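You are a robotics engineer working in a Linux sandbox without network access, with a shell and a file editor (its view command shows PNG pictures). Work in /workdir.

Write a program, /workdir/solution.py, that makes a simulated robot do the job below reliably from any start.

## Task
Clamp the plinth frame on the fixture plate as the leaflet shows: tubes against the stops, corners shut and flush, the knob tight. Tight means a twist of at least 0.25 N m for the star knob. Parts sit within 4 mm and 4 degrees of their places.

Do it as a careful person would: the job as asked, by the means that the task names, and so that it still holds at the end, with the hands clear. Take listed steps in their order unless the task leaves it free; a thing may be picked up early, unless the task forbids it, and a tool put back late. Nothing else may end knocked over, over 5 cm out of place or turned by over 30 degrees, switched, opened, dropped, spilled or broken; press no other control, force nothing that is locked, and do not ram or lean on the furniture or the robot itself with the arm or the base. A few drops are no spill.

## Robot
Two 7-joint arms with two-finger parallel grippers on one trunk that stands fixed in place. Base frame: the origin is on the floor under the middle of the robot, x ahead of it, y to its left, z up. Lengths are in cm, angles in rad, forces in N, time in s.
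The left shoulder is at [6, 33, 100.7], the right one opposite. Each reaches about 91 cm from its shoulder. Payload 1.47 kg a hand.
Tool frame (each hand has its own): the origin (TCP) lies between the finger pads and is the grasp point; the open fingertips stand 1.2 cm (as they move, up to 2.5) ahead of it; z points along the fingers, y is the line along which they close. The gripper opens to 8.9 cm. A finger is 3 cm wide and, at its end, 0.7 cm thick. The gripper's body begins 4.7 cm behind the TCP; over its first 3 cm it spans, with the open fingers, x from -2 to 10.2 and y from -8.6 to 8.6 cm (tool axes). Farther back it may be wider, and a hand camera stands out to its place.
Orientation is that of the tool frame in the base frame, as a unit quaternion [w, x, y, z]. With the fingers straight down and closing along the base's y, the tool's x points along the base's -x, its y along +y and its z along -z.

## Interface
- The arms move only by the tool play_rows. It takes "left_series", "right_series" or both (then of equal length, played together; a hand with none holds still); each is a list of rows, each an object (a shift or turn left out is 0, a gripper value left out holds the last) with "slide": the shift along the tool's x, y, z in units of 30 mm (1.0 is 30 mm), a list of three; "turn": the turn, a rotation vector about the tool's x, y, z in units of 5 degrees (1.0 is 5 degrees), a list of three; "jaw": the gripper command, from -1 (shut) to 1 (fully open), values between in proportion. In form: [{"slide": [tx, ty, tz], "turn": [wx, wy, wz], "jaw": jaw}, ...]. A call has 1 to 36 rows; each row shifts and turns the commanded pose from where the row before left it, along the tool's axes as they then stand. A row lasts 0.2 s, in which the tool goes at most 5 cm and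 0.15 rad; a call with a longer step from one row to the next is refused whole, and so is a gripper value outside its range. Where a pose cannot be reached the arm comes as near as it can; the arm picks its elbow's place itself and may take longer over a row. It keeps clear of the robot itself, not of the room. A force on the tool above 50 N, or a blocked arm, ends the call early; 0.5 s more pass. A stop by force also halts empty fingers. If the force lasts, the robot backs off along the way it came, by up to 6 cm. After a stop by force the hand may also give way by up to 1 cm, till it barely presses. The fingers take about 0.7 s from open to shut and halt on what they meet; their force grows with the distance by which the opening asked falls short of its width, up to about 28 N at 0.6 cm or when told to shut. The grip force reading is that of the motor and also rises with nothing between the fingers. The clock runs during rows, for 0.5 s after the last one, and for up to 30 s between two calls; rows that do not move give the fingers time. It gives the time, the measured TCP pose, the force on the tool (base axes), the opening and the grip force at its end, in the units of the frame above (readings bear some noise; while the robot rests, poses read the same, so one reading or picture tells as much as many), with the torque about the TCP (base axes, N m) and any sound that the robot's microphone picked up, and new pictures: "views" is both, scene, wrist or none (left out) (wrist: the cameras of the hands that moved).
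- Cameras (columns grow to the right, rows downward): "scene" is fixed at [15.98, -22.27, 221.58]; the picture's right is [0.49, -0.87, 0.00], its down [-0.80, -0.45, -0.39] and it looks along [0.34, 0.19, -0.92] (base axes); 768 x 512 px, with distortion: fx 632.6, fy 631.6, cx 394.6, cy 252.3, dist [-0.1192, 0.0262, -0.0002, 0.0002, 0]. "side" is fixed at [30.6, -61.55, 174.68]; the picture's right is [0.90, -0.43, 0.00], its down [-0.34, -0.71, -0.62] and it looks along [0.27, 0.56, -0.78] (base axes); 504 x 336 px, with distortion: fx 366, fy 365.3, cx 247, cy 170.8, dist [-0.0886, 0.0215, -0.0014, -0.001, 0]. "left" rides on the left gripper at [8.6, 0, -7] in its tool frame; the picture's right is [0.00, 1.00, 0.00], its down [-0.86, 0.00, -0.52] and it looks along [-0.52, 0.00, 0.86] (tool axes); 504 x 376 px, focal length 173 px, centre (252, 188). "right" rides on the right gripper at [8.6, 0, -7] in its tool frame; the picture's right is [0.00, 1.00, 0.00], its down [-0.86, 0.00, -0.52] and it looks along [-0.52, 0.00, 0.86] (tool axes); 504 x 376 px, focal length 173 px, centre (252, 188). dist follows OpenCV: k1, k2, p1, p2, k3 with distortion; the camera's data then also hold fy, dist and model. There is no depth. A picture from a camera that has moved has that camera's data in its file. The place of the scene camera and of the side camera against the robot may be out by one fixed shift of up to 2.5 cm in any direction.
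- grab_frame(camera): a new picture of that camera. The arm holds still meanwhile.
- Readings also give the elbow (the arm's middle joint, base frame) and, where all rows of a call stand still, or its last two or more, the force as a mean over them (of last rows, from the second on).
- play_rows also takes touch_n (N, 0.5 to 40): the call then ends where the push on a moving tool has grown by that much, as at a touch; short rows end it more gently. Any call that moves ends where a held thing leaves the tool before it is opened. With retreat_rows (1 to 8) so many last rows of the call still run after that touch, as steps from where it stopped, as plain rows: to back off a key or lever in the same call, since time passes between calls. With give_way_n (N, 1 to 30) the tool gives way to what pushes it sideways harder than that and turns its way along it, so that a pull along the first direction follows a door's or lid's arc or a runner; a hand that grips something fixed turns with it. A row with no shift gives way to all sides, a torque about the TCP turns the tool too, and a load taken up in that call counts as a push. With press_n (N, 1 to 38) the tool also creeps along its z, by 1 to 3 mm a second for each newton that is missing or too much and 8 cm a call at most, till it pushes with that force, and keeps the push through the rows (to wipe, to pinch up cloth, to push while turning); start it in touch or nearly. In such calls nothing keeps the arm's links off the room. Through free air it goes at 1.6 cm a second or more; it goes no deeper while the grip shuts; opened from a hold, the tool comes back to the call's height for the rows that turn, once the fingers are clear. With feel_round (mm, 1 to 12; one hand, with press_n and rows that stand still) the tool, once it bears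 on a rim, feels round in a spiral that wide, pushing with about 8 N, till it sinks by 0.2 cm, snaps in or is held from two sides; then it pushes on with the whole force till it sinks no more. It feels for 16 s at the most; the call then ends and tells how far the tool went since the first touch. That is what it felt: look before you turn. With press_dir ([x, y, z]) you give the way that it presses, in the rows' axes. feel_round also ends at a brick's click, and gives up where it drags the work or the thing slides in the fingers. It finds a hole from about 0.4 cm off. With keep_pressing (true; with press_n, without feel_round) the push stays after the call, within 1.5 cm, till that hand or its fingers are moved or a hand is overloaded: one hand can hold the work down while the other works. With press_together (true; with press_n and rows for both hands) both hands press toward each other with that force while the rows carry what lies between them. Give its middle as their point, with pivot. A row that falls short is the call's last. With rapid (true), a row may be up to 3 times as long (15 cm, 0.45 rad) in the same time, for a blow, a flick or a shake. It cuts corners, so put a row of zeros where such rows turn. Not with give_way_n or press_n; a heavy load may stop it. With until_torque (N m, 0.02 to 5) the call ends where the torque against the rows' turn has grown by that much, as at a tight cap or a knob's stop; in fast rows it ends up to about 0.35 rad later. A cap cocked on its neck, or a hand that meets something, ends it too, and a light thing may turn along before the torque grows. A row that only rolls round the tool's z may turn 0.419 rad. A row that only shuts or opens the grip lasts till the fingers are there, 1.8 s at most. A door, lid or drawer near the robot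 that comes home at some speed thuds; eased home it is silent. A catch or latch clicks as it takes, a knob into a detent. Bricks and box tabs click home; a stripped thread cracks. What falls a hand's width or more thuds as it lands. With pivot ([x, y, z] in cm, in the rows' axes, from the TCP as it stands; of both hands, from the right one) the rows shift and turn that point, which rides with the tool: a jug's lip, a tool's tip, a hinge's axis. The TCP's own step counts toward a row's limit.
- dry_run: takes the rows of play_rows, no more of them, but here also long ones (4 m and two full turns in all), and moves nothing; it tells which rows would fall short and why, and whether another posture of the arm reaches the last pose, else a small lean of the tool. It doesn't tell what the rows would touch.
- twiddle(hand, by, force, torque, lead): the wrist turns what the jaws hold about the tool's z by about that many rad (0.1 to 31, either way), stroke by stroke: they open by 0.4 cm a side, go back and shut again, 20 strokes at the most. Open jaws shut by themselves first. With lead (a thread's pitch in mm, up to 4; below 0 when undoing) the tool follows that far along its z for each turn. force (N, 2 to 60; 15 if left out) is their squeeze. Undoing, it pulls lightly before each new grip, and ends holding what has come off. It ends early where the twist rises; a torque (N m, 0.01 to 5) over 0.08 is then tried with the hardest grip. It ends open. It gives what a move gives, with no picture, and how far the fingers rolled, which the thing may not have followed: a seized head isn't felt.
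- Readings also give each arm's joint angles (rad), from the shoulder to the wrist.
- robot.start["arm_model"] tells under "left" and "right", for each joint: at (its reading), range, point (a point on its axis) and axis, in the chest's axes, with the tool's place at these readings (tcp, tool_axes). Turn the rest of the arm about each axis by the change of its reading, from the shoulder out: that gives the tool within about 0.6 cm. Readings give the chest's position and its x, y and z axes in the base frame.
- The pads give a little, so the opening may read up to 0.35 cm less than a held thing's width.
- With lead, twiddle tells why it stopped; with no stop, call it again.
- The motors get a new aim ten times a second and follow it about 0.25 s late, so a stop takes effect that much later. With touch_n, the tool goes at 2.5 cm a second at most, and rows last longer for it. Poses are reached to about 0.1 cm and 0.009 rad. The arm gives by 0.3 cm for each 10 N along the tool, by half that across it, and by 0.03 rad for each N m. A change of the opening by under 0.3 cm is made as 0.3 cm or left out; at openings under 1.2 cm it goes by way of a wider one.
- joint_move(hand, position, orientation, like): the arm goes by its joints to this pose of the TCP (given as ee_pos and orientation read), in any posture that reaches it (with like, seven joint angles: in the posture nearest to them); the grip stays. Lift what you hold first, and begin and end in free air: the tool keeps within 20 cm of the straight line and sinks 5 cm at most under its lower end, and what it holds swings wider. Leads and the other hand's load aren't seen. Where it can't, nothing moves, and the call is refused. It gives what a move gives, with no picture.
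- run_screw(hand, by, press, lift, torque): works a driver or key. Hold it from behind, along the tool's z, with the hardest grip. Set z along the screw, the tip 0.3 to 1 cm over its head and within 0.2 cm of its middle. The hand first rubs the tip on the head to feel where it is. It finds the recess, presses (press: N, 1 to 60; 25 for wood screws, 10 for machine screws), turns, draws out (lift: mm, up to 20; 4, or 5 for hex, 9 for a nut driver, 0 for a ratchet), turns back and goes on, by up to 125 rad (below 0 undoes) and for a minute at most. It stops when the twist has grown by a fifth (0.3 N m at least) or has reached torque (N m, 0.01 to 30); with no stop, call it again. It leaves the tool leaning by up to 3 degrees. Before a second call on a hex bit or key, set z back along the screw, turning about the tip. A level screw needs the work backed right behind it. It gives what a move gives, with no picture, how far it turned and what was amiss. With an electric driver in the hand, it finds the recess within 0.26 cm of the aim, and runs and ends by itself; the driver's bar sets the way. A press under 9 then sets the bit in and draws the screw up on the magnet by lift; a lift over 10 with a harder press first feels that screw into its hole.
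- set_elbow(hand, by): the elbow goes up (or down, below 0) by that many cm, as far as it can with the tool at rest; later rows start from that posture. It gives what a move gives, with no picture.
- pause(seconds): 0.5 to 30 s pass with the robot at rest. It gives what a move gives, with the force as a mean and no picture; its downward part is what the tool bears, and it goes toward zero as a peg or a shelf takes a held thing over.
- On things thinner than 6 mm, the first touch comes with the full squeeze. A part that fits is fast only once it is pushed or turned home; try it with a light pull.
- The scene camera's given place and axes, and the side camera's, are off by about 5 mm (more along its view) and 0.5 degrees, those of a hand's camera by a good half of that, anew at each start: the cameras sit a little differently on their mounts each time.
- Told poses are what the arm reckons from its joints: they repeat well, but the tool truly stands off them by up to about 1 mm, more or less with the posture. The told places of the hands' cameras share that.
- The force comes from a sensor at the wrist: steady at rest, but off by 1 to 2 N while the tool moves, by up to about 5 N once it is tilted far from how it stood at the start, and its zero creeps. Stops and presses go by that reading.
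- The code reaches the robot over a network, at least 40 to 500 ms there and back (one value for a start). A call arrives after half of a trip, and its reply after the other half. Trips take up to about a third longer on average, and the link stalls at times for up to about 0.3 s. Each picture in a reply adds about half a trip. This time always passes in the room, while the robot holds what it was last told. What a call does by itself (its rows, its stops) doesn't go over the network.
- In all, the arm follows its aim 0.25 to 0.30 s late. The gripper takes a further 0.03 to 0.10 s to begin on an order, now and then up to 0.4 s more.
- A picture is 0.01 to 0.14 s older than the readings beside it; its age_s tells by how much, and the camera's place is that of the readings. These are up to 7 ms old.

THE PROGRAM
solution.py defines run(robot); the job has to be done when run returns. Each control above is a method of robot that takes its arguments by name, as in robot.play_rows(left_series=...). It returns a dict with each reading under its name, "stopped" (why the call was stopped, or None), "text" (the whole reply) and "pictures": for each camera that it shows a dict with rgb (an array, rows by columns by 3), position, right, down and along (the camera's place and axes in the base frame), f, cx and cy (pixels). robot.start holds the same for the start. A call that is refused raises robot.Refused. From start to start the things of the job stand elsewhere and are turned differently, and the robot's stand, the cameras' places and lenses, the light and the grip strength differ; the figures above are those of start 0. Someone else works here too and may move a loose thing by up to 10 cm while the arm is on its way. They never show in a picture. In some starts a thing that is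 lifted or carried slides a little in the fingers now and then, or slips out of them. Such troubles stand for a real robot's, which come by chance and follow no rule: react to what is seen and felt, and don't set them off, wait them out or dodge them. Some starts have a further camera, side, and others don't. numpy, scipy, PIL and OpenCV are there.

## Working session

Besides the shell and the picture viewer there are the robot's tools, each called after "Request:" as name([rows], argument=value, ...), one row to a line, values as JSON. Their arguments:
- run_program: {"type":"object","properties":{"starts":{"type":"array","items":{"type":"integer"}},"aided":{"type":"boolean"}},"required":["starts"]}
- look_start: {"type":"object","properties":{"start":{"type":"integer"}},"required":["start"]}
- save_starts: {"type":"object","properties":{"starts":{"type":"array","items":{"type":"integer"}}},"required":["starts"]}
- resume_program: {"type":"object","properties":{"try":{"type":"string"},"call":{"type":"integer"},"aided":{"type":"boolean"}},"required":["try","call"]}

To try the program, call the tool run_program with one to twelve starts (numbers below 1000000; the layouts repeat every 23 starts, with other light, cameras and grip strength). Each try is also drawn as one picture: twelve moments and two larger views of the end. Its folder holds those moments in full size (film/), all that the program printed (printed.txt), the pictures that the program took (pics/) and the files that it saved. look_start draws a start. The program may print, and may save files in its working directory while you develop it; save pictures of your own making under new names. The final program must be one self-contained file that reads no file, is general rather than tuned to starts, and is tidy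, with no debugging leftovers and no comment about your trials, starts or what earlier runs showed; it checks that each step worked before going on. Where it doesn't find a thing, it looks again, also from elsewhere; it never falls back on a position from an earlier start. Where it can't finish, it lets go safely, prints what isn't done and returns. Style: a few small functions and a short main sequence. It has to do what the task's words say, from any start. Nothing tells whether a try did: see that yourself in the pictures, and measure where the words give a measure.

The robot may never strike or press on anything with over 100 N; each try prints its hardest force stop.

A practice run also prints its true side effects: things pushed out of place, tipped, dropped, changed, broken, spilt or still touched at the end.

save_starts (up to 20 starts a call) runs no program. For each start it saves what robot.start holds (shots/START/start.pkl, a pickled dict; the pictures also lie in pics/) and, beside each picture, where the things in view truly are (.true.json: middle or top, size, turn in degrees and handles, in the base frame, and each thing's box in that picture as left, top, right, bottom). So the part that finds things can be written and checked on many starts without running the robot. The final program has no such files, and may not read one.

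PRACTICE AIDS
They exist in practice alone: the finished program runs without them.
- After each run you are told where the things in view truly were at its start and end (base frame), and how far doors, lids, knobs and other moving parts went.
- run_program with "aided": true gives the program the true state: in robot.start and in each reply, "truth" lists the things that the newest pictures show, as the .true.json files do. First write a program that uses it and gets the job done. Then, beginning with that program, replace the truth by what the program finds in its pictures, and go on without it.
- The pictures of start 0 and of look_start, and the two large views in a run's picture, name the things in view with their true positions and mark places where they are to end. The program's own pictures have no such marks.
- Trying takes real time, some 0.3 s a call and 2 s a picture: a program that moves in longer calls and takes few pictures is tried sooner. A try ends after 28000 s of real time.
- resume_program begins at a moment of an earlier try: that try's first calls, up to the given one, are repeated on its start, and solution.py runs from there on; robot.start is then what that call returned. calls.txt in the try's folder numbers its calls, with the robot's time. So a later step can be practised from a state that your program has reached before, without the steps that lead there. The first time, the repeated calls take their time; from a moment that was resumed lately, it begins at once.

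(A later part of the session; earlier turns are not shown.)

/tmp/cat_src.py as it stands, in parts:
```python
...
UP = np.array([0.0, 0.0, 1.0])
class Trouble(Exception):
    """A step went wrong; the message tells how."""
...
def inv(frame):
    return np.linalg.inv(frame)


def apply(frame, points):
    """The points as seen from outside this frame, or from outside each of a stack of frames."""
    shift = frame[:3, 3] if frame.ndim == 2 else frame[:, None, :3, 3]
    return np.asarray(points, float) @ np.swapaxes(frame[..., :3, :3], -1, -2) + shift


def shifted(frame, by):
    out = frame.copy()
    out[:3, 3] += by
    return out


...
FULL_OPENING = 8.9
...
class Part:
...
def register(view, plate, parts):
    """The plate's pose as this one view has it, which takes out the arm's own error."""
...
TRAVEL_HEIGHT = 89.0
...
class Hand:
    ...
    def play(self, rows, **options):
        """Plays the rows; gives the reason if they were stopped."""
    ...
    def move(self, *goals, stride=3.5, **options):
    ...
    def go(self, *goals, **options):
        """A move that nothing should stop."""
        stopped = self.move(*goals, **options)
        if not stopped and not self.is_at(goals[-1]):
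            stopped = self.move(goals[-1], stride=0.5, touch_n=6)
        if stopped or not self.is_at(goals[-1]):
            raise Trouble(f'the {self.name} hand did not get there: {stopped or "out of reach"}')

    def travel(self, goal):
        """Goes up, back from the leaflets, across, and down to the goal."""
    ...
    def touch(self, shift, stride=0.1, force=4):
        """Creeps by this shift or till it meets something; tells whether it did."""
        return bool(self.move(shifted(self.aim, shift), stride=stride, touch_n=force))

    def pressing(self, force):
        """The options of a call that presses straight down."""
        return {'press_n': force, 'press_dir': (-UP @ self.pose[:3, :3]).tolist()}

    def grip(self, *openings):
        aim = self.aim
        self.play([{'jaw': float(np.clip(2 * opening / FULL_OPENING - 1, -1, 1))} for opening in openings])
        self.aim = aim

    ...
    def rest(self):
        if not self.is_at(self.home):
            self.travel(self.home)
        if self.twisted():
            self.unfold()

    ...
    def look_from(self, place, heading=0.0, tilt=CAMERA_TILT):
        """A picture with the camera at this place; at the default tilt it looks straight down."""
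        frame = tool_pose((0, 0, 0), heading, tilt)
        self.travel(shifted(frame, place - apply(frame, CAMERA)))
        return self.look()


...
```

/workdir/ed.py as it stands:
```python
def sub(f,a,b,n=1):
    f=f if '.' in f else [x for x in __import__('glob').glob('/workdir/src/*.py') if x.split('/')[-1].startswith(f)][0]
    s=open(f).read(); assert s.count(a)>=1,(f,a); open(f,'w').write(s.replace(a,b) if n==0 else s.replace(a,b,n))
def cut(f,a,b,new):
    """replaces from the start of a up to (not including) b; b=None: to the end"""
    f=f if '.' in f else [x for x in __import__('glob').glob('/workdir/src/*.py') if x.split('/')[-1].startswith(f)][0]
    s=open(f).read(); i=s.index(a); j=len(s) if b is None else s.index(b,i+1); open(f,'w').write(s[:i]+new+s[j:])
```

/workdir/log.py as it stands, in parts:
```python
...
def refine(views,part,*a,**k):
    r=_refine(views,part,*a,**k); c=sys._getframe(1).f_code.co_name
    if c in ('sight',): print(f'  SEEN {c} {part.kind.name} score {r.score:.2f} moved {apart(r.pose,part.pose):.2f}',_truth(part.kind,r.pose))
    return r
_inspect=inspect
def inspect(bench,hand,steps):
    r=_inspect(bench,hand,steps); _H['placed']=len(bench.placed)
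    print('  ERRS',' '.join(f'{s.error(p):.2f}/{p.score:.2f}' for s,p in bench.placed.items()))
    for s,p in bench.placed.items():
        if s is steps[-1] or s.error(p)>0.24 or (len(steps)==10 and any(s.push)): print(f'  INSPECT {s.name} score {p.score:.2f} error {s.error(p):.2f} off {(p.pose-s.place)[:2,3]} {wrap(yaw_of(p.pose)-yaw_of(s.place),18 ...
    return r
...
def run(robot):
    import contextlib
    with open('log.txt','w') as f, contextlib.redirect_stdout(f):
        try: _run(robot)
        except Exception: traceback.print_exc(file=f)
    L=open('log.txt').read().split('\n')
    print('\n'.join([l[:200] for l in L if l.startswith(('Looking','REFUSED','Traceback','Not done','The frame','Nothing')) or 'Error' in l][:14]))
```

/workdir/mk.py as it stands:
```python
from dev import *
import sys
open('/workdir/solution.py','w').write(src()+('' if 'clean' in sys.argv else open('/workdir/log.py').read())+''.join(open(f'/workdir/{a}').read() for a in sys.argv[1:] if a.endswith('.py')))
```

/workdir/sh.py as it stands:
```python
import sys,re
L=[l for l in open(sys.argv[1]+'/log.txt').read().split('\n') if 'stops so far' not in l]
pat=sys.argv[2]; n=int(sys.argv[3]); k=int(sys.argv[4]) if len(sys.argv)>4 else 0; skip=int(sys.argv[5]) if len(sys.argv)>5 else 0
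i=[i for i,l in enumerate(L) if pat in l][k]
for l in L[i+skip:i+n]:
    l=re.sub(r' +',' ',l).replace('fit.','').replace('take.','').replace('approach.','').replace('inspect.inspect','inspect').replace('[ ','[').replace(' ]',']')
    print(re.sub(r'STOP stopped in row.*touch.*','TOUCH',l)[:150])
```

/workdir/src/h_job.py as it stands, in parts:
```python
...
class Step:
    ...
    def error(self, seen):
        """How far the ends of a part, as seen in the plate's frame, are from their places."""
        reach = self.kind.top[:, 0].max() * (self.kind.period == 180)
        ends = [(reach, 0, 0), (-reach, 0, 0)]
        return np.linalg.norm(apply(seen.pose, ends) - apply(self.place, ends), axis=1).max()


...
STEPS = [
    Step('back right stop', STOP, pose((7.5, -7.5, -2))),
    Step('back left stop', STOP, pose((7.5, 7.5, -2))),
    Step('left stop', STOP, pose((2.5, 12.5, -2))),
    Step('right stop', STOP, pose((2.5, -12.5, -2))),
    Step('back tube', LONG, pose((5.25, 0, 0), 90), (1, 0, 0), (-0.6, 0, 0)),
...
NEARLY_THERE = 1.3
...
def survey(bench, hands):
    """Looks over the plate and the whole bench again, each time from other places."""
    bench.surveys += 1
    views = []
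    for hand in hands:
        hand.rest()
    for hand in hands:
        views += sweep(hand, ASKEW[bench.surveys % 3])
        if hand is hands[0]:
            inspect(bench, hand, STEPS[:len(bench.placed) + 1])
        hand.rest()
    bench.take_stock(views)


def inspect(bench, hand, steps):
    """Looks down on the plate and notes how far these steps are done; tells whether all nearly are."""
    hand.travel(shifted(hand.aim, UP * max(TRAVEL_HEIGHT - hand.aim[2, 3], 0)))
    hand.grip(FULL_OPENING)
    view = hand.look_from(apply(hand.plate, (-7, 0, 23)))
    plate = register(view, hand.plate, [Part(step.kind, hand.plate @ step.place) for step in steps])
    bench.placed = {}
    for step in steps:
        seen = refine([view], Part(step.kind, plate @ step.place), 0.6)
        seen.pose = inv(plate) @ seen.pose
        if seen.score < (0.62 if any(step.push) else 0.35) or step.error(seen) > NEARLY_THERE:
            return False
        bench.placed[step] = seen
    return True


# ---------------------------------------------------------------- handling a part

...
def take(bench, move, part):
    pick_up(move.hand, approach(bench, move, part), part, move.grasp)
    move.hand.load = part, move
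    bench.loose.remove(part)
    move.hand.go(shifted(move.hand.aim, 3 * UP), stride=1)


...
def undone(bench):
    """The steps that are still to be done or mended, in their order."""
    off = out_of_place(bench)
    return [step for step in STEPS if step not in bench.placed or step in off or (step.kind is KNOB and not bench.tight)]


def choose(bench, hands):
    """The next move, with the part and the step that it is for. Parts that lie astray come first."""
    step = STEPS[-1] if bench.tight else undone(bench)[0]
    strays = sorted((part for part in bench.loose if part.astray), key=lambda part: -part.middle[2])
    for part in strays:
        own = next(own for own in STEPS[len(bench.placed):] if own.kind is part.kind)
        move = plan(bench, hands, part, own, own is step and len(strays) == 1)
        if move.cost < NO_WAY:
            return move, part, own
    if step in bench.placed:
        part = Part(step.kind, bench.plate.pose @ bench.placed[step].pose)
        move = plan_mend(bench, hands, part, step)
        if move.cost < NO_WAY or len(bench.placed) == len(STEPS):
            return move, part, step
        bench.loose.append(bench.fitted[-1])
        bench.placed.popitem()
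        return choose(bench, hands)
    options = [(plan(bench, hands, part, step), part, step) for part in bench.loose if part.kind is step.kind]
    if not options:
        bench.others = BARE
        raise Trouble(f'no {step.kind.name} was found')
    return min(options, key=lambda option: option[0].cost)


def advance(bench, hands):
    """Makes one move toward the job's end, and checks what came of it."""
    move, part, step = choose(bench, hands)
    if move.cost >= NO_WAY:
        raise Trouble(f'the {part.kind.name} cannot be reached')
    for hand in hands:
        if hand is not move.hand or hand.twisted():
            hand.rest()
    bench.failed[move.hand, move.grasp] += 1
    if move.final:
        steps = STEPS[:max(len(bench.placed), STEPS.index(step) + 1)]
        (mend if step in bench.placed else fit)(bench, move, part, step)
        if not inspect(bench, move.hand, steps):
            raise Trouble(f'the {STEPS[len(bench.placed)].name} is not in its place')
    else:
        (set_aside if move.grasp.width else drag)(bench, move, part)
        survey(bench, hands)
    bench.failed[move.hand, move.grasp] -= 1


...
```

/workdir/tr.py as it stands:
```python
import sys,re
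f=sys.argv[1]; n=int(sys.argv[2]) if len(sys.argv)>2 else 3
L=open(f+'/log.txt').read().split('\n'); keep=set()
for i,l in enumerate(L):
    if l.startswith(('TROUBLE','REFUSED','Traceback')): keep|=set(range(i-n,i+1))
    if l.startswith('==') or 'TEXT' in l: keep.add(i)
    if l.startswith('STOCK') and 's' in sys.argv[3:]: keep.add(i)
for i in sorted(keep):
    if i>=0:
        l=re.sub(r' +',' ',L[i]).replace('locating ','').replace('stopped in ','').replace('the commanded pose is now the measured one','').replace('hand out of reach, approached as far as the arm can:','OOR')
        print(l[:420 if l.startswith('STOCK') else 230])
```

```bash
cd /workdir && export OMP_NUM_THREADS=1 && cat > /tmp/e.py <<'E'
import sys; sys.path.insert(0,'/workdir')
from ed import *
cut('h_',"def inspect(bench, hand, steps):","# ---------------------------------------------------------------- handling",'''def seen_in_place(view, plate, steps):
    """The parts of these steps in the plate's frame, up to the first that is not nearly in its place."""
    plate = register(view, plate, [Part(step.kind, plate @ step.place) for step in steps])
    for step in steps:
        seen = refine([view], Part(step.kind, plate @ step.place), 0.6)
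        seen.pose = inv(plate) @ seen.pose
        if seen.score < (0.62 if any(step.push) else 0.35) or step.error(seen) > NEARLY_THERE:
            return
        yield step, seen


def inspect(bench, hand, count):
    """Looks down on the plate, twice if need be, and notes how far the first steps are done."""
    hand.travel(shifted(hand.aim, UP * max(TRAVEL_HEIGHT - hand.aim[2, 3], 0)))
    hand.grip(FULL_OPENING)
    bench.placed = {}
    for place, heading in (((-7, 0, 23), 0), ((-2, 3 * hand.side, 23), -40 * hand.side)):
        if len(bench.placed) < count:
            view = hand.look_from(apply(hand.plate, place), heading)
            bench.placed = max(bench.placed, dict(seen_in_place(view, hand.plate, STEPS[:count])), key=len)


''')
sub('h_',"inspect(bench, hand, STEPS[:len(bench.placed) + 1])","inspect(bench, hand, len(bench.placed) + 1)")
sub('h_',"""        steps = STEPS[:max(len(bench.placed), STEPS.index(step) + 1)]
""","""        count = max(len(bench.placed), STEPS.index(step) + 1)
""")
sub('h_',"""        if not inspect(bench, move.hand, steps):
""","""        inspect(bench, move.hand, count)
        if len(bench.placed) < count:
""")
sub('h_',"""    step = STEPS[-1] if bench.tight else undone(bench)[0]
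""","""    if bench.tight and len(bench.placed) < len(STEPS):
        raise Trouble('the clamped parts do not all show')
    step = STEPS[-1] if bench.tight else undone(bench)[0]
""")
sub('log.py',"""def inspect(bench,hand,steps):
    r=_inspect(bench,hand,steps);""","""def inspect(bench,hand,count):
    steps=STEPS[:count]; r=_inspect(bench,hand,count);""")
sub('log.py',"if c in ('sight',): print(","if c=='seen_in_place' and r.score<(.7 if part.kind.colour=='steel' else .45): print(f'  LOWSCORE {part.kind.name} {r.score:.2f}')\n    if c in ('sight',): print(")
sub('tr.py',"('TROUBLE',","('Looking',")
E
python3 /tmp/e.py; python3 mk.py; python3 -c "import solution"; cat dev.py | head -40
```

```text
import glob,pickle,json,numpy as np,cv2,time
np.set_printoptions(suppress=True,precision=2,linewidth=200)
def src(*names):
    return ''.join(open(f).read() for f in sorted(glob.glob('/workdir/src/*.py')) if not names or f.split('/')[-1][0] in names)
def loadsrc(g,*names):
    open('/tmp/cat_src.py','w').write(src(*names)); exec(compile(src(*names),'/tmp/cat_src.py','exec'),g)
def survey(s,g):
    d=glob.glob(f'/workdir/runs/00[78]_start{s}')[0]; V={}; T={}
    for a in 'LR':
        for i in range(6):
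            pic,truth,p,R=pickle.load(open(f'{d}/{a}{i}.pkl','rb'))
            tool=np.eye(4); tool[:3,:3]=R; tool[:3,3]=p
            V[f'{a}{i}']=g['View'](pic,tool,8.87,np.zeros(6))
            for t in truth: T[(t['name'],tuple(t['centre']))]=t
    return V,list(T.values())
def ready(s,g):
    V,T=survey(s,g); cal=pickle.load(open('/workdir/v/cal.pkl','rb'))[s]
    for n,v in V.items(): v.set_mount(cal[n[0]][1]); v.sort_colours(cal[n[0]][2])
    return V,T,cal['L'][0]
def truth_part(t,g):
    K={k.name:k for k in (g['LONG'],g['SHORT'],g['BAR'],g['STOP'],g['KNOB'])}; K['square stop rack']=g['RACK']; K['leaflet']=g['LEAFLET']
    k=K.get(t['name']); pose=g['pose']
    if k is None: return None
    c=np.array(t['centre'],float); y=t['yaw']
    if k is g['LEAFLET']: return g['Part'](k,pose((c[0],c[1],74),y+90)@pose((-9.65,0,0)))
    if k is g['BAR']: y+=90
    return g['Part'](k,pose(c,y,t['tilt'] if t['tilt']>60 else 0)@pose(-k.middle))
```

Request:
run_program(starts=[0,1,2,4], aided=true)

```text
start 0: the program ran to its end; ended at 854 s after 324 calls; force stops 0; side effects: none; picture: runs/022_start0/film.png
truly, at the start (base frame, cm): locating stop middle [61.4, -11.2, 76.5], turned 46.0 degrees; locating stop middle [72.0, -22.8, 76.9], turned -95.0 degrees; locating stop middle [65.9, -27.9, 76.9], turned -95.0 degrees; locating stop middle [84.1, -29.3, 76.5], turned 5.0 degrees; long tube middle [56.8, 27.3, 75.0], turned 5.0 degrees; short tube middle [57.0, 40.8, 75.0], turned -171.0 degrees; short tube middle [83.6, 33.7, 75.0], turned -162.0 degrees; long tube middle [59.7, 35.3, 75.0], turned -5.0 degrees; clamp bar middle [63.1, -34.0, 74.6], turned 88.0 degrees; star knob middle [54.1, -14.8, 75.3], turned 35.0 degrees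; push cap middle [55.5, 47.5, 74.8], turned -90.0 degrees; ball handle middle [61.5, 47.0, 76.5], turned -90.0 degrees; angle stop middle [68.5, 46.0, 76.5], turned -90.0 degrees; bending lever middle [60.7, 53.5, 76.2], turned 0.0 degrees; tall stop middle [73.5, 46.0, 77.3], turned -90.0 degrees; short stop rack middle [71.0, 46.0, 75.0], turned -90.0 degrees
truly, at the end (base frame, cm): locating stop middle [64.0, -6.5, 78.5], turned -9.0 degrees; locating stop middle [69.0, -1.5, 78.5], turned -77.0 degrees; locating stop middle [69.0, 13.5, 78.5], turned -79.0 degrees; locating stop middle [64.0, 18.5, 78.5], turned 56.0 degrees; long tube middle [56.5, 6.0, 79.0], turned -90.0 degrees; short tube middle [61.6, 16.3, 79.0], turned 180.0 degrees; short tube middle [61.6, -4.3, 79.0], turned 180.0 degrees; long tube middle [66.8, 5.9, 79.0], turned -90.0 degrees; clamp bar middle [61.5, 6.0, 80.6], turned 90.0 degrees; star knob middle [61.5, 6.0, 82.5], turned 4.0 degrees; ball handle middle [61.5, 47.0, 76.5], turned -90.0 degrees; push cap middle [55.5, 47.5, 74.8], turned -90.0 degrees; angle stop middle [68.5, 46.0, 76.5], turned -90.0 degrees; bending lever middle [60.7, 53.5, 76.2], turned 0.0 degrees; tall stop middle [73.5, 46.0, 77.3], turned -90.0 degrees; short stop rack middle [71.0, 46.0, 75.0], turned -90.0 degrees
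The frame is clamped.

start 1: the program ran to its end; ended at 1046 s after 398 calls; force stops 0; side effects: none; picture: runs/022_start1/film.png
truly, at the start (base frame, cm): locating stop middle [69.1, -21.0, 76.9], turned -90.0 degrees; locating stop middle [61.5, -14.7, 76.5], turned -34.0 degrees; locating stop middle [69.1, -26.6, 76.9], turned -90.0 degrees; locating stop middle [80.9, -26.6, 76.5], turned 33.0 degrees; long tube middle [60.9, 25.8, 75.0], turned -6.0 degrees; short tube middle [54.5, 37.8, 75.0], turned 8.0 degrees; short tube middle [82.1, 33.8, 75.0], turned -127.0 degrees; long tube middle [64.9, 33.2, 75.0], turned -2.0 degrees; clamp bar middle [43.8, -11.5, 74.6], turned 3.0 degrees; star knob middle [51.9, -11.1, 75.3], turned 61.0 degrees; push cap middle [55.5, 47.5, 74.8], turned -90.0 degrees; ball handle middle [61.5, 47.0, 76.5], turned -90.0 degrees
truly, at the end (base frame, cm): locating stop middle [64.0, -6.5, 78.5], turned -64.0 degrees; locating stop middle [69.0, 13.5, 78.5], turned -3.0 degrees; locating stop middle [69.0, -1.5, 78.5], turned -66.0 degrees; locating stop middle [64.0, 18.5, 78.5], turned 78.0 degrees; long tube middle [66.8, 6.1, 79.0], turned -90.0 degrees; short tube middle [61.6, 16.3, 79.0], turned 0.0 degrees; short tube middle [61.6, -4.3, 79.0], turned -180.0 degrees; long tube middle [56.4, 6.0, 79.0], turned -90.0 degrees; clamp bar middle [61.6, 6.0, 80.6], turned 89.0 degrees; star knob middle [61.5, 6.0, 82.5], turned 15.0 degrees; ball handle middle [61.5, 47.0, 76.5], turned -90.0 degrees; push cap middle [55.5, 47.5, 74.8], turned -90.0 degrees; angle stop middle [68.5, 46.0, 76.5], turned -90.0 degrees; bending lever middle [60.7, 53.5, 76.2], turned 0.0 degrees; tall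 stop middle [73.5, 46.0, 77.3], turned -90.0 degrees; short stop rack middle [71.0, 46.0, 75.0], turned -90.0 degrees
Looking again, since the star knob is no longer where it was.
The frame is clamped.

start 2: the program ran to its end; ended at 1016 s after 398 calls; force stops 0; side effects: none; picture: runs/022_start2/film.png
truly, at the start (base frame, cm): locating stop middle [68.1, -12.8, 76.5], turned 5.0 degrees; locating stop middle [81.7, -23.5, 75.3], turned -87.0 degrees; locating stop middle [59.4, -30.7, 76.5], turned -86.0 degrees; locating stop middle [85.8, -27.2, 76.5], turned 143.0 degrees; long tube middle [60.8, 27.3, 75.0], turned 174.0 degrees; short tube middle [42.6, 37.0, 75.0], turned 154.0 degrees; short tube middle [73.5, 38.3, 75.0], turned -22.0 degrees; long tube middle [65.0, 32.0, 75.0], turned 0.0 degrees; clamp bar middle [45.4, 0.6, 74.6], turned 111.0 degrees; star knob middle [60.7, -22.7, 75.3], turned -99.0 degrees; push cap middle [55.5, 47.5, 74.8], turned -90.0 degrees; ball handle middle [61.5, 47.0, 76.5], turned -90.0 degrees
truly, at the end (base frame, cm): locating stop middle [69.0, 13.5, 78.5], turned 34.0 degrees; locating stop middle [64.0, -6.5, 78.5], turned -86.0 degrees; locating stop middle [69.0, -1.5, 78.5], turned -56.0 degrees; locating stop middle [64.0, 18.5, 78.5], turned 159.0 degrees; long tube middle [56.5, 6.1, 79.0], turned 90.0 degrees; short tube middle [61.6, 16.3, 79.0], turned 180.0 degrees; short tube middle [61.6, -4.3, 79.0], turned 0.0 degrees; long tube middle [66.8, 6.0, 79.0], turned -90.0 degrees; clamp bar middle [61.5, 5.9, 80.6], turned 90.0 degrees; star knob middle [61.5, 6.0, 82.5], turned -115.0 degrees; ball handle middle [61.5, 47.0, 76.5], turned -90.0 degrees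; push cap middle [55.5, 47.5, 74.8], turned -90.0 degrees; angle stop middle [68.5, 46.0, 76.5], turned -90.0 degrees; bending lever middle [60.7, 53.5, 76.2], turned 0.0 degrees; tall stop middle [73.5, 46.0, 77.3], turned -90.0 degrees; short stop rack middle [71.0, 46.0, 75.0], turned -90.0 degrees
The frame is clamped.

start 4: the program ran to its end; ended at 999 s after 389 calls; force stops 0; side effects: none; picture: runs/022_start4/film.png
truly, at the start (base frame, cm): locating stop middle [69.2, -15.7, 76.9], turned -90.0 degrees; locating stop middle [85.2, -21.7, 76.5], turned -52.0 degrees; locating stop middle [69.2, -21.3, 76.9], turned -90.0 degrees; locating stop middle [73.6, -29.2, 75.2], turned -1.0 degrees; long tube middle [56.0, 28.8, 75.0], turned 171.0 degrees; short tube middle [65.1, 44.7, 75.0], turned 10.0 degrees; short tube middle [84.4, 45.0, 75.0], turned -82.0 degrees; long tube middle [66.6, 37.7, 75.0], turned -3.0 degrees; clamp bar middle [53.1, -16.8, 74.6], turned 151.0 degrees; star knob middle [61.5, -12.8, 75.3], turned 72.0 degrees; push cap middle [55.5, 52.5, 74.8], turned -90.0 degrees; bending lever middle [60.7, 58.5, 76.2], turned 0.0 degrees; ball handle middle [61.5, 52.0, 76.5], turned -90.0 degrees; angle stop middle [68.5, 51.0, 76.5], turned -90.0 degrees
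truly, at the end (base frame, cm): locating stop middle [69.0, 3.5, 78.5], turned -77.0 degrees; locating stop middle [64.0, 23.5, 78.5], turned -11.0 degrees; locating stop middle [69.0, 18.5, 78.5], turned -58.0 degrees; locating stop middle [64.0, -1.5, 78.5], turned -176.0 degrees; long tube middle [56.5, 11.0, 79.0], turned 90.0 degrees; short tube middle [61.6, 21.3, 79.0], turned 0.0 degrees; short tube middle [61.6, 0.7, 79.0], turned 0.0 degrees; long tube middle [66.8, 10.9, 79.0], turned -90.0 degrees; clamp bar middle [61.6, 10.9, 80.6], turned 90.0 degrees; star knob middle [61.5, 11.0, 82.5], turned 66.0 degrees; ball handle middle [61.5, 52.0, 76.5], turned -90.0 degrees; push cap middle [55.5, 52.5, 74.8], turned -90.0 degrees; angle stop middle [68.5, 51.0, 76.5], turned -90.0 degrees; tall stop middle [73.5, 51.0, 77.3], turned -90.0 degrees; short stop rack middle [71.0, 51.0, 75.0], turned -90.0 degrees; bending lever middle [60.7, 58.5, 76.2], turned 0.0 degrees
The frame is clamped.
```

```bash
cd /workdir && for s in 0 1 2 4; do echo "--- $s"; grep -E "^== (mend|drag|set_aside)|LOWSCORE|Looking" runs/022_start$s/log.txt | cut -c1-130; grep ERRS runs/022_start$s/log.txt | tail -4; done; python3 sh.py runs/022_start0 "== fit star" 40 0 8
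```

```text
--- 0
== mend short tube left tube cost 0.1 left at [59.5 15.8 80.8] [-0. -0. -0.] w2.0
== drag short tube  cost 6.6 left at [83.  33.7 78.9] [-30.  40.  -0.] w0.0
  LOWSCORE short tube 0.38
  LOWSCORE short tube 0.32
== mend short tube right tube cost 0.1 right at [59.4 -4.2 80.8] [-0. -0. -0.] w2.0
== mend short tube right tube cost 0.1 right at [59.7 -4.2 80.8] [-0. -0. -0.] w2.0
== mend long tube front tube cost 0.4 right at [56.   6.7 80.8] [90. -0.  0.] w2.0
  ERRS 0.10/0.78 0.10/0.77 0.05/0.77 0.08/0.85 0.12/0.93 0.16/0.91 0.08/0.87 0.27/0.95
  ERRS 0.11/0.79 0.12/0.76 0.06/0.81 0.08/0.81 0.15/0.94 0.16/0.83 0.23/0.93 0.04/0.95
  ERRS 0.08/0.77 0.10/0.74 0.05/0.81 0.09/0.80 0.12/0.74 0.15/0.92 0.16/0.90 0.04/0.78 0.07/0.91
  ERRS 0.10/0.79 0.11/0.76 0.05/0.81 0.11/0.85 0.10/0.76 0.10/0.93 0.06/0.85 0.06/0.78 0.12/0.50 0.08/0.93
--- 1
== mend long tube back tube cost 1.2 left at [66.4  6.1 81.2] [-90.  10.  -0.] w2.0
== mend short tube left tube cost 0.1 left at [59.4 15.8 80.9] [-0. -0. -0.] w2.0
== drag short tube  cost 6.4 left at [82.2 33.5 78.9] [-30.  30.  -0.] w0.0
  LOWSCORE short tube 0.36
  LOWSCORE short tube 0.33
== mend short tube right tube cost 0.1 right at [59.7 -4.1 80.9] [-0. -0. -0.] w2.0
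== mend long tube front tube cost 0.6 left at [56.1  4.5 80.9] [-90.  -0.   0.] w2.0
== drag star knob  cost 4.3 right at [ 51.9 -11.1  79.2] [-0. -0. -0.] w0.0
  LOWSCORE star knob 0.10
  LOWSCORE star knob 0.07
Looking again, since the star knob is no longer where it was.
  LOWSCORE star knob 0.11
  LOWSCORE star knob 0.11
  ERRS 0.17/0.74 0.17/0.73 0.11/0.82 0.15/0.74 0.05/0.72 0.12/0.94 0.11/0.84 0.07/0.78 0.08/0.93
  ERRS 0.16/0.74 0.16/0.74 0.11/0.81 0.14/0.70 0.05/0.75 0.13/0.94 0.13/0.91 0.05/0.78 0.11/0.93
  ERRS 0.13/0.72 0.16/0.75 0.08/0.82 0.13/0.74 0.10/0.75 0.06/0.94 0.11/0.86 0.06/0.78 0.10/0.93
  ERRS 0.13/0.74 0.14/0.74 0.09/0.81 0.14/0.82 0.06/0.76 0.07/0.93 0.11/0.90 0.09/0.78 0.06/0.52 0.07/0.81
--- 2
== set_aside locating stop  cost 10.0 right at [ 81.9 -23.6  77.2] [ 2. 20. -0.] w2.5
  LOWSCORE locating stop 0.00
  LOWSCORE locating stop 0.00
== mend long tube back tube cost 1.2 left at [66.4  6.3 81.1] [-90.  10.  -0.] w2.0
== mend short tube left tube cost 0.1 left at [59.4 15.9 80.8] [ 0. -0. -0.] w2.0
== set_aside short tube  cost 3.6 left at [74.8 37.8 76.8] [-22.  -0.  -0.] w2.0
  LOWSCORE short tube 0.50
  LOWSCORE short tube 0.35
== mend short tube right tube cost 0.1 right at [59.3 -4.1 80.8] [ 0. -0. -0.] w2.0
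== drag clamp bar  cost 5.4 right at [45.5  0.5 77.7] [45. -0. -0.] w0.0
  LOWSCORE clamp bar 0.00
  LOWSCORE clamp bar 0.00
  ERRS 0.11/0.80 0.10/0.82 0.12/0.83 0.13/0.78 0.05/0.94 0.10/0.93 0.09/0.94 0.09/0.95
  ERRS 0.10/0.78 0.11/0.75 0.09/0.79 0.13/0.77 0.09/0.93 0.15/0.94 0.06/0.94 0.11/0.95
  ERRS 0.14/0.82 0.14/0.79 0.10/0.84 0.14/0.80 0.10/0.76 0.14/0.90 0.05/0.94 0.15/0.80 0.15/0.92
  ERRS 0.09/0.81 0.11/0.82 0.10/0.84 0.14/0.79 0.07/0.76 0.13/0.93 0.08/0.94 0.12/0.79 0.10/0.51 0.09/0.93
--- 4
== mend short tube left tube cost 0.0 left at [59.5 21.  80.9] [ 0. -0. -0.] w2.0
== drag short tube  cost 7.3 left at [84.3 45.1 78.9] [15. 30. -0.] w0.0
  LOWSCORE short tube 0.33
  LOWSCORE short tube 0.34
== mend short tube right tube cost 0.2 left at [59.4  1.  80.9] [ 0. -0. -0.] w2.0
== drag long tube  cost 5.0 left at [55.8 28.8 78.5] [-0. -0. -0.] w0.0
  LOWSCORE long tube 0.48
  LOWSCORE long tube 0.43
== mend long tube front tube cost 0.6 right at [56.  11.6 81.1] [90. 10. -0.] w2.0
== set_aside star knob  cost 2.0 right at [ 61.3 -12.7  77.3] [12. -0. -0.] w3.7
  LOWSCORE star knob 0.10
  LOWSCORE star knob 0.08
  ERRS 0.13/0.78 0.10/0.77 0.11/0.84 0.13/0.83 0.14/0.92 0.10/0.86 0.08/0.90 0.06/0.95
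  ERRS 0.13/0.78 0.09/0.79 0.08/0.85 0.13/0.82 0.12/0.74 0.09/0.94 0.02/0.86 0.03/0.78 0.09/0.93
  ERRS 0.13/0.72 0.11/0.77 0.10/0.83 0.13/0.78 0.12/0.73 0.10/0.94 0.14/0.88 0.04/0.79 0.11/0.92
  ERRS 0.11/0.73 0.09/0.76 0.10/0.81 0.10/0.81 0.13/0.75 0.11/0.94 0.10/0.90 0.03/0.78 0.09/0.49 0.07/0.88
 [650] r go [54.22 -14.83 80.27] [34.6 -0.1 -0.1] F[-0.6 -0.2 0.3] w3.71
 [654] r travel [61.42 5.95 89.35] [30.3 0.1 -0.] F[-0.8 -0.5 0.1] w3.71
 [655] r go [61.51 5.98 87.51] [30.3 0.1 -0.] F[-0.6 -0.2 0.3] w3.71
 [660] r start_knob.touch [61.56 5.99 85.31] [30.3 0.2 -0.1] F[0.8 0.4 0.9] w3.71 STOP touch
 [677] r start_knob [61.56 5.98 85.23] [29.2 -0. -0.6] F[-9.7 -7.3 12.9] w3.71
 TEXT ['the right tool went since the first touch: [0.01, 0.02, -0.08]']
 [731] r tighten.twiddle [61.64 6.05 84.98] [-110.9 0.3 -0.] F[-0.7 -0.4 0.2] w5.51
 TEXT ['fingers rolled: 14.992', 'strokes: 6']
 [793] r tighten.twiddle [61.55 5.97 84.7] [-70.7 -0.6 -0.4] F[-1.3 -0.1 0.2] w5.51
 TEXT ['fingers rolled: 14.992', 'strokes: 6']
 [839] r tighten.twiddle [61.59 5.99 84.61] [64.7 -0.3 0.6] F[-1.5 -0.3 0.3] w5.51 STOP the twist at the wrist rose to the torque asked for
 TEXT ['fingers rolled: 7.819', 'strokes: 5']
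 [841] r tighten.go [61.52 5.94 94.58] [64.7 -0.3 0.6] F[-1.2 -0.1 -0.3] w5.51
 [843] r tighten.unfold [55.91 -42.07 96.97] [-0.1 0. -0.2] F[-1.2 0. 0.5] w5.51
 [844] r inspect.travel [55.97 -42.06 96.98] [-0.2 0.1 0.] F[-1.3 0.1 0.1] w5.51
 [846] r inspect.grip [55.97 -42.06 96.98] [-0.2 0.1 0.] F[-1.2 0. 0.1] w8.87
 ERRS 0.10/0.79 0.11/0.76 0.05/0.81 0.11/0.85 0.10/0.76 0.10/0.93 0.06/0.85 0.06/0.78 0.12/0.50 0.08/0.93
 INSPECT back tube score 0.76 error 0.10 off [0. -0.1] -0.1 | err [-0.05 0. 0.] -0.1 tilt 0
 INSPECT left tube score 0.93 error 0.10 off [0.06 0.04] -0.5 | err [-0.04 -0.01 0.] -0.5 tilt 0
 INSPECT right tube score 0.85 error 0.06 off [0.06 0.] 0.0 | err [-0.04 0.05 0.] 0.0 tilt 0
 INSPECT front tube score 0.78 error 0.06 off [0. -0.02] -0.3 | err [-0.05 -0.02 0.] -0.3 tilt 0
 INSPECT star knob score 0.93 error 0.08 off [-0.08 0.04] -25.9 | err [-0.08 0.04 0.05] -29.9 tilt 0
The frame is clamped.
```

View /workdir/runs/022_start1/film.png

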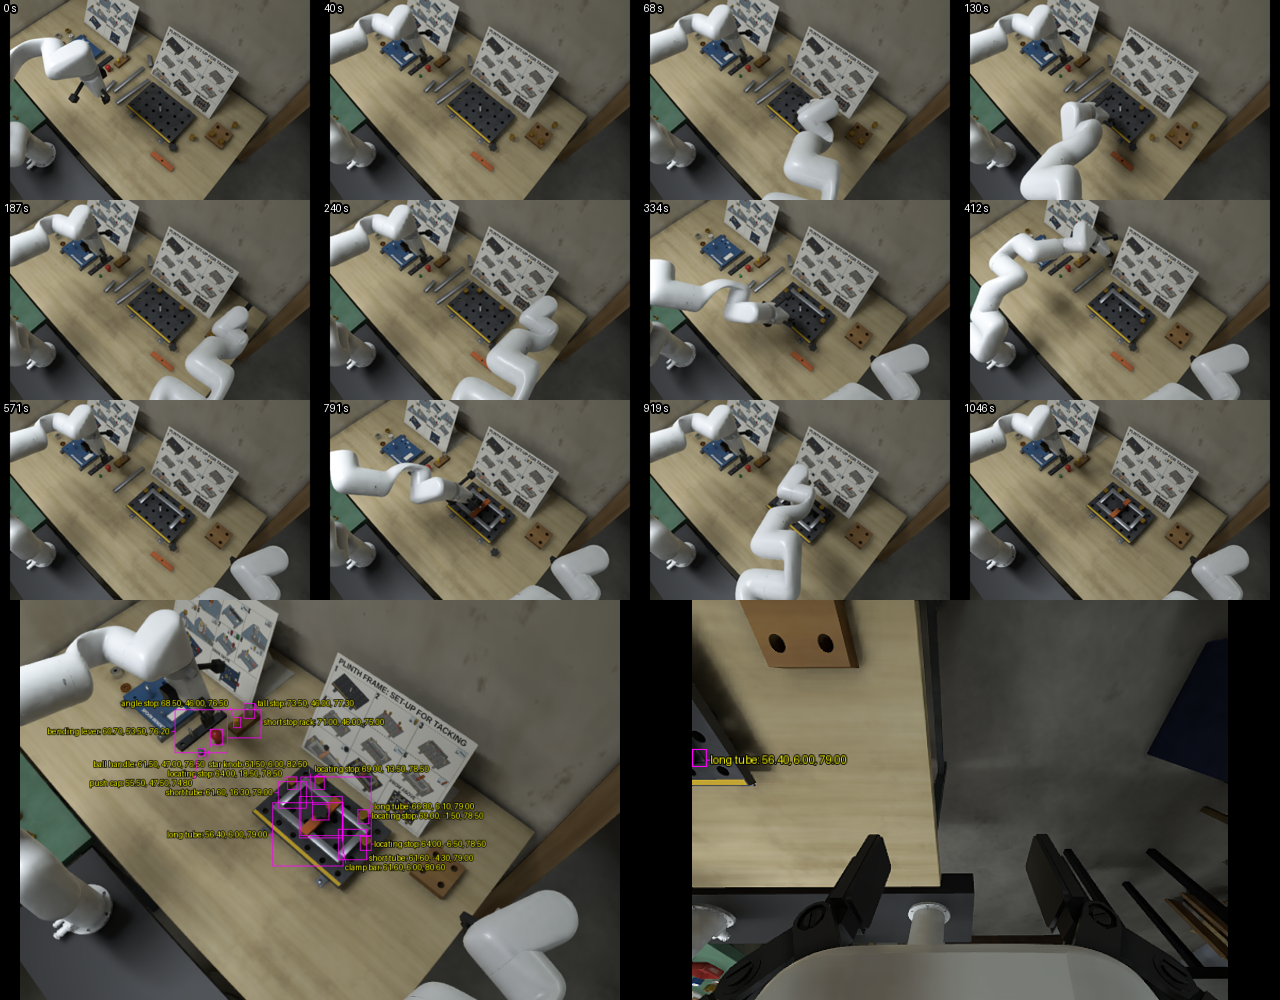

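```bash
cd /workdir && for s in 0 1 2 4; do echo "--- $s"; grep -E "^== (mend|fit) .*tube|INSPECT .*tube" runs/022_start$s/log.txt | head -n -4 | sed -E 's/ +/ /g; s/(short|long) tube //; s/score //; s/tilt 0//' | cut -c1-110; done
```

```text
--- 0
== fit back tube cost 0.9 left at [59.2 35.1 77.1] [-6. 10. -0.] w2.0
 INSPECT back tube 0.94 error 0.10 off [-0.01 -0.08] -0.3 | err [-0.06 0.02 0. ] -0.3 
== fit left tube cost 0.0 left at [55.5 40.4 76.8] [ 9. -0. -0.] w2.0
 INSPECT left tube 0.94 error 0.46 off [-0.44 0.06] -1.2 | err [-0.04 0.01 0. ] -0.2 
== mend left tube cost 0.1 left at [59.5 15.8 80.8] [-0. -0. -0.] w2.0
 INSPECT left tube 0.94 error 0.10 off [-0.06 0.04] -0.5 | err [ 0.04 -0.01 0. ] -0.5 
== fit right tube cost 0.6 left at [71.6 32.8 76.8] [18. -0. -0.] w2.0
 INSPECT right tube 0.94 error 0.49 off [-0.49 -0.03] 0.3 | err [0.01 0.02 0. ] 0.3 
== mend right tube cost 0.1 right at [59.4 -4.2 80.8] [-0. -0. -0.] w2.0
 INSPECT right tube 0.94 error 0.18 off [-0.18 -0.04] 0.2 | err [-0.08 0.01 0. ] 0.2 
== mend right tube cost 0.1 right at [59.7 -4.2 80.8] [-0. -0. -0.] w2.0
 INSPECT right tube 0.85 error 0.11 off [-0.05 -0.05] 0.7 | err [-0.05 -0. 0. ] 0.7 
== fit front tube cost 0.6 left at [58.3 27.2 77.1] [ 4. -10. -0.] w2.0
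 INSPECT front tube 0.95 error 0.27 off [-0.01 -0.26] -0.1 | err [-0.06 0.04 0. ] -0.1 
== mend front tube cost 0.4 right at [56. 6.7 80.8] [90. -0. 0.] w2.0
 INSPECT front tube 0.95 error 0.04 off [ 0. -0.02] -0.1 | err [-0.05 -0.02 0. ] -0.1 
--- 1
== fit back tube cost 0.9 left at [60.5 25.7 77.1] [-6. 10. -0.] w2.0
 INSPECT back tube 0.94 error 0.21 off [-0.04 -0.2 ] -0.2 | err [-0.09 -0.1 0. ] -0.2 
== mend back tube cost 1.2 left at [66.4 6.1 81.2] [-90. 10. -0.] w2.0
 INSPECT back tube 0.94 error 0.12 off [-0. 0.11] -0.1 | err [-0.05 0.01 0. ] -0.1 
== fit left tube cost 1.2 left at [52.3 37.3 76.8] [ 8. -0. -0.] w2.0
 INSPECT left tube 0.94 error 0.67 off [-0.66 0.06] -0.3 | err [-0.06 0.01 0. ] -0.3 
== mend left tube cost 0.1 left at [59.4 15.8 80.9] [-0. -0. -0.] w2.0
 INSPECT left tube 0.93 error 0.07 off [0.04 0.01] -0.7 | err [-0.06 -0.04 0. ] -0.7 
== fit right tube cost 1.1 left at [77.9 37. 77.2] [47. 20. -0.] w2.0
 INSPECT right tube 0.94 error 0.35 off [-0.35 0.01] 0.0 | err [-0.05 0.06 0. ] 0.0 
== mend right tube cost 0.1 right at [59.7 -4.1 80.9] [-0. -0. -0.] w2.0
 INSPECT right tube 0.83 error 0.11 off [-0.1 -0.04] 0.2 | err [-0.1 0.01 0. ] 0.2 
== fit front tube cost 0.6 left at [66.5 32.9 77.1] [ -2. -10. -0.] w2.0
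 INSPECT front tube 0.95 error 0.19 off [-0.01 -0.19] 0.0 | err [-0.06 0.01 0. ] 0.0 
== mend front tube cost 0.6 left at [56.1 4.5 80.9] [-90. -0. 0.] w2.0
 INSPECT front tube 0.95 error 0.03 off [-0.01 0.02] 0.0 | err [-0.06 0.02 0. ] 0.0 
 INSPECT back tube 0.75 error 0.05 off [-0.01 0.03] -0.1 | err [-0.06 -0.07 0. ] -0.1 
 INSPECT left tube 0.94 error 0.13 off [ 0.12 -0.01] -0.5 | err [ 0.02 -0.06 0. ] -0.5 
 INSPECT right tube 0.91 error 0.13 off [ 0.12 -0.03] 0.0 | err [0.02 0.02 0. ] 0.0 
 INSPECT front tube 0.78 error 0.05 off [-0.01 0.05] 0.0 | err [0.04 0.05 0. ] 0.0 
 INSPECT back tube 0.75 error 0.10 off [-0.04 0.06] 0.2 | err [-0.09 -0.04 0. ] 0.2 
 INSPECT left tube 0.94 error 0.06 off [0.04 0. ] -0.7 | err [-0.06 -0.05 0. ] -0.7 
 INSPECT right tube 0.86 error 0.11 off [ 0.1 -0.02] 0.2 | err [0. 0.03 0. ] 0.2 
 INSPECT front tube 0.78 error 0.06 off [-0.04 0.02] 0.1 | err [0.01 0.02 0. ] 0.1 
--- 2
== fit back tube cost 0.9 left at [64.5 31.9 77.1] [ 0. 10. -0.] w2.0
 INSPECT back tube 0.94 error 0.13 off [-0.01 -0.12] 0.2 | err [-0.06 -0.02 0. ] 0.2 
== mend back tube cost 1.2 left at [66.4 6.3 81.1] [-90. 10. -0.] w2.0
 INSPECT back tube 0.94 error 0.05 off [-0.01 0.04] 0.1 | err [-0.06 0.04 0. ] 0.1 
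== fit left tube cost 0.6 left at [40.5 37.8 76.8] [-26. -0. -0.] w2.0
 INSPECT left tube 0.94 error 0.66 off [-0.66 0.01] -0.3 | err [-0.06 -0.04 0. ] -0.3 
== mend left tube cost 0.1 left at [59.4 15.9 80.8] [ 0. -0. -0.] w2.0
 INSPECT left tube 0.94 error 0.13 off [0.13 0.01] -0.2 | err [ 0.03 -0.04 0. ] -0.2 
== fit right tube cost 0.6 left at [44.1 -8.7 76.8] [-45. -0. -0.] w2.0
 INSPECT right tube 0.94 error 0.76 off [-0.76 -0.04] 0.2 | err [-0.06 0.01 0. ] 0.2 
== mend right tube cost 0.1 right at [59.3 -4.1 80.8] [ 0. -0. -0.] w2.0
 INSPECT right tube 0.94 error 0.07 off [ 0.06 -0.01] 0.2 | err [-0.04 0.04 0. ] 0.2 
== fit front tube cost 0.8 left at [60.4 27.2 77.1] [-6. 10. -0.] w2.0
 INSPECT front tube 0.95 error 0.09 off [0. 0.07] -0.3 | err [-0.05 -0.03 0. ] -0.3 
--- 4
== fit back tube cost 0.9 left at [66. 37.7 77.1] [-3. 10. -0.] w2.0
 INSPECT back tube 0.94 error 0.06 off [-0.01 -0.06] 0.0 | err [-0.06 0.04 0. ] 0.0 
== fit left tube cost 1.7 left at [64. 44.5 77.1] [ 10. -10. -0.] w2.0
 INSPECT left tube 0.94 error 0.50 off [-0.5 0.03] -0.3 | err [ 0. -0.02 0. ] -0.3 
== mend left tube cost 0.0 left at [59.5 21. 80.9] [ 0. -0. -0.] w2.0
 INSPECT left tube 0.94 error 0.11 off [0.06 0.06] -0.3 | err [0.06 0.01 0. ] -0.3 
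== fit right tube cost 0.7 left at [71.3 39. 76.8] [-81. -0. 0.] w2.0
 INSPECT right tube 0.94 error 0.58 off [-0.58 -0.07] 0.0 | err [-0.08 -0.02 0. ] 0.0 
== mend right tube cost 0.2 left at [59.4 1. 80.9] [ 0. -0. -0.] w2.0
 INSPECT right tube 0.84 error 0.10 off [ 0.06 -0.03] 0.7 | err [-0.04 0.02 0. ] 0.7 
== fit front tube cost 0.7 left at [56.2 31.1 77.1] [-10. -10. -0.] w2.0
 INSPECT front tube 0.95 error 0.19 off [-0.01 -0.19] 0.0 | err [-0.06 0.01 0. ] -0.0 
== mend front tube cost 0.6 right at [56. 11.6 81.1] [90. 10. -0.] w2.0
 INSPECT front tube 0.95 error 0.06 off [-0.01 0. ] -0.3 | err [-0.06 0. 0. ] -0.3 
 INSPECT back tube 0.73 error 0.12 off [-0.05 -0.08] -0.2 | err [-0.1 0.02 0. ] -0.2 
 INSPECT left tube 0.94 error 0.10 off [0.09 0.03] -0.2 | err [-0.01 -0.02 0. ] -0.2 
 INSPECT right tube 0.88 error 0.14 off [ 0.14 -0.01] 0.0 | err [0.04 0.04 0. ] 0.0 
 INSPECT front tube 0.79 error 0.04 off [0.02 0.03] 0.0 | err [-0.03 0.03 0. ] -0.0 
```

```bash
cd /workdir && cat > resume.py <<'E'


# ================= development: goes on from a moment of an earlier try
_Bench=Bench
_work=work
def _gb(hand,_f=get_bearings):
    _H.setdefault('hands',[]).append(hand); return _f(hand)
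get_bearings=_gb
def Bench(plate):
    b=_Bench(plate); h=_H['hands'][0]; inspect(b,h,10); h.rest(); return b
E
cat > x_knob.py <<'E'

def work(bench,hands):
    move,part,step=choose(bench,hands); hand=move.hand
    tool = hand.plate @ inv(bench.plate.pose) @ move.end @ move.grasp.held
    take(bench,move,part)
    for off in [(0,0),(.1,0),(.2,0),(0,.2),(-.3,0),(0,-.3),(.3,.3),(0,.5),(-.5,0),(0,0)]:
        t=shifted(tool,(*off,0)); hand.travel(shifted(t,3.1*UP))
        hand.touch((t[2,3]-hand.aim[2,3])*UP,0.1,5); a=(hand.pose-tool)[:3,3]; fa=hand.force; t0=hand.reply['time_s']
        hand.play([{}]*3,feel_round=5,**hand.pressing(8)); b=(hand.pose-tool)[:3,3]; fb=hand.force; t1=hand.reply['time_s']
        hand.play([{}]*4,give_way_n=2,**hand.pressing(8)); c=(hand.pose-tool)[:3,3]
        print('XX',off,a,fa.round(),'|',b,fb.round(),round(t1-t0),'|',c,hand.force.round())
        hand.go(shifted(hand.aim,2*UP),stride=.5)
E
grep -n "" runs/022_start0/calls.txt | awk 'NR>296 && NR<312' | cut -c1-100; python3 mk.py resume.py x_knob.py; grep -n -B3 "== fit star" runs/022_start0/log.txt | cut -c1-120;  grep -n -A2 "== fit star" runs/022_start0/log.txt | cut -c1-120
```

```text
297:297 628.2 s play_rows
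298:298 629.4 s play_rows
299:299 631.6 s play_rows
300:300 631.8 s grab_frame
301:301 636.2 s play_rows
302:302 639.2 s joint_move
303:303 640.5 s play_rows
304:304 643.9 s play_rows
305:305 644.0 s grab_frame
306:306 645.1 s play_rows
307:307 645.3 s grab_frame
308:308 647.4 s play_rows
309:309 649.2 s play_rows
310:310 650.5 s play_rows
311:311 653.7 s play_rows
250-  [629] r inspect.inspect.grip [59.96  5.94 88.99] [-0.1 10.1  0.1] F[-0.8 -0.1  0.5] w8.87
251-  ERRS 0.08/0.77 0.10/0.74 0.05/0.81 0.09/0.80 0.12/0.74 0.15/0.92 0.16/0.90 0.04/0.78 0.07/0.91
252-  INSPECT clamp bar score 0.91 error 0.07 off [-0.05 -0.04] 0.1 | err [-0.05 -0.04  0.  ] 0.1 tilt 0
253:== fit star knob star knob cost 0.3 right at [ 54.1 -14.8  77.3] [34. -0. -0.] w3.7
253:== fit star knob star knob cost 0.3 right at [ 54.1 -14.8  77.3] [34. -0. -0.] w3.7
254-  [640] r fit.take.approach.grip [ 56.   -42.    96.99] [-0.2 -0.   0. ] F[-0.6 -0.1  0.1] w4.9
255-  [644] r fit.take.approach.travel [ 54.02 -14.74  84.31] [34.6 -0.1 -0.1] F[-0.6 -0.2  1.1] w4.9
```

Request:
resume_program(try="022_start0", call=302, aided=true)

```text
start 0: the program ran to its end; ended at 975 s after 110 calls; force stops 0; side effects: none; picture: runs/023_start0/film.png
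truly, at the start (base frame, cm): locating stop middle [61.4, -11.2, 76.5], turned 46.0 degrees; locating stop middle [72.0, -22.8, 76.9], turned -95.0 degrees; locating stop middle [65.9, -27.9, 76.9], turned -95.0 degrees; locating stop middle [84.1, -29.3, 76.5], turned 5.0 degrees; long tube middle [56.8, 27.3, 75.0], turned 5.0 degrees; short tube middle [57.0, 40.8, 75.0], turned -171.0 degrees; short tube middle [83.6, 33.7, 75.0], turned -162.0 degrees; long tube middle [59.7, 35.3, 75.0], turned -5.0 degrees; clamp bar middle [63.1, -34.0, 74.6], turned 88.0 degrees; star knob middle [54.1, -14.8, 75.3], turned 35.0 degrees; push cap middle [55.5, 47.5, 74.8], turned -90.0 degrees; ball handle middle [61.5, 47.0, 76.5], turned -90.0 degrees; angle stop middle [68.5, 46.0, 76.5], turned -90.0 degrees; bending lever middle [60.7, 53.5, 76.2], turned 0.0 degrees; tall stop middle [73.5, 46.0, 77.3], turned -90.0 degrees; short stop rack middle [71.0, 46.0, 75.0], turned -90.0 degrees
truly, at the end (base frame, cm): locating stop middle [64.0, -6.5, 78.5], turned -9.0 degrees; locating stop middle [69.0, -1.5, 78.5], turned -77.0 degrees; locating stop middle [69.0, 13.5, 78.5], turned -79.0 degrees; locating stop middle [64.0, 18.5, 78.5], turned 56.0 degrees; long tube middle [56.5, 6.0, 79.0], turned -90.0 degrees; short tube middle [61.6, 16.3, 79.0], turned 180.0 degrees; short tube middle [61.6, -4.3, 79.0], turned 180.0 degrees; long tube middle [66.8, 5.9, 79.0], turned -90.0 degrees; clamp bar middle [61.5, 6.0, 80.6], turned 90.0 degrees; star knob middle [45.3, -2.2, 75.3], turned 30.0 degrees; ball handle middle [61.5, 47.0, 76.5], turned -90.0 degrees; push cap middle [55.5, 47.5, 74.8], turned -90.0 degrees; angle stop middle [68.5, 46.0, 76.5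], turned -90.0 degrees; bending lever middle [60.7, 53.5, 76.2], turned 0.0 degrees; tall stop middle [73.5, 46.0, 77.3], turned -90.0 degrees; short stop rack middle [71.0, 46.0, 75.0], turned -90.0 degrees
Not done: star knob.
```

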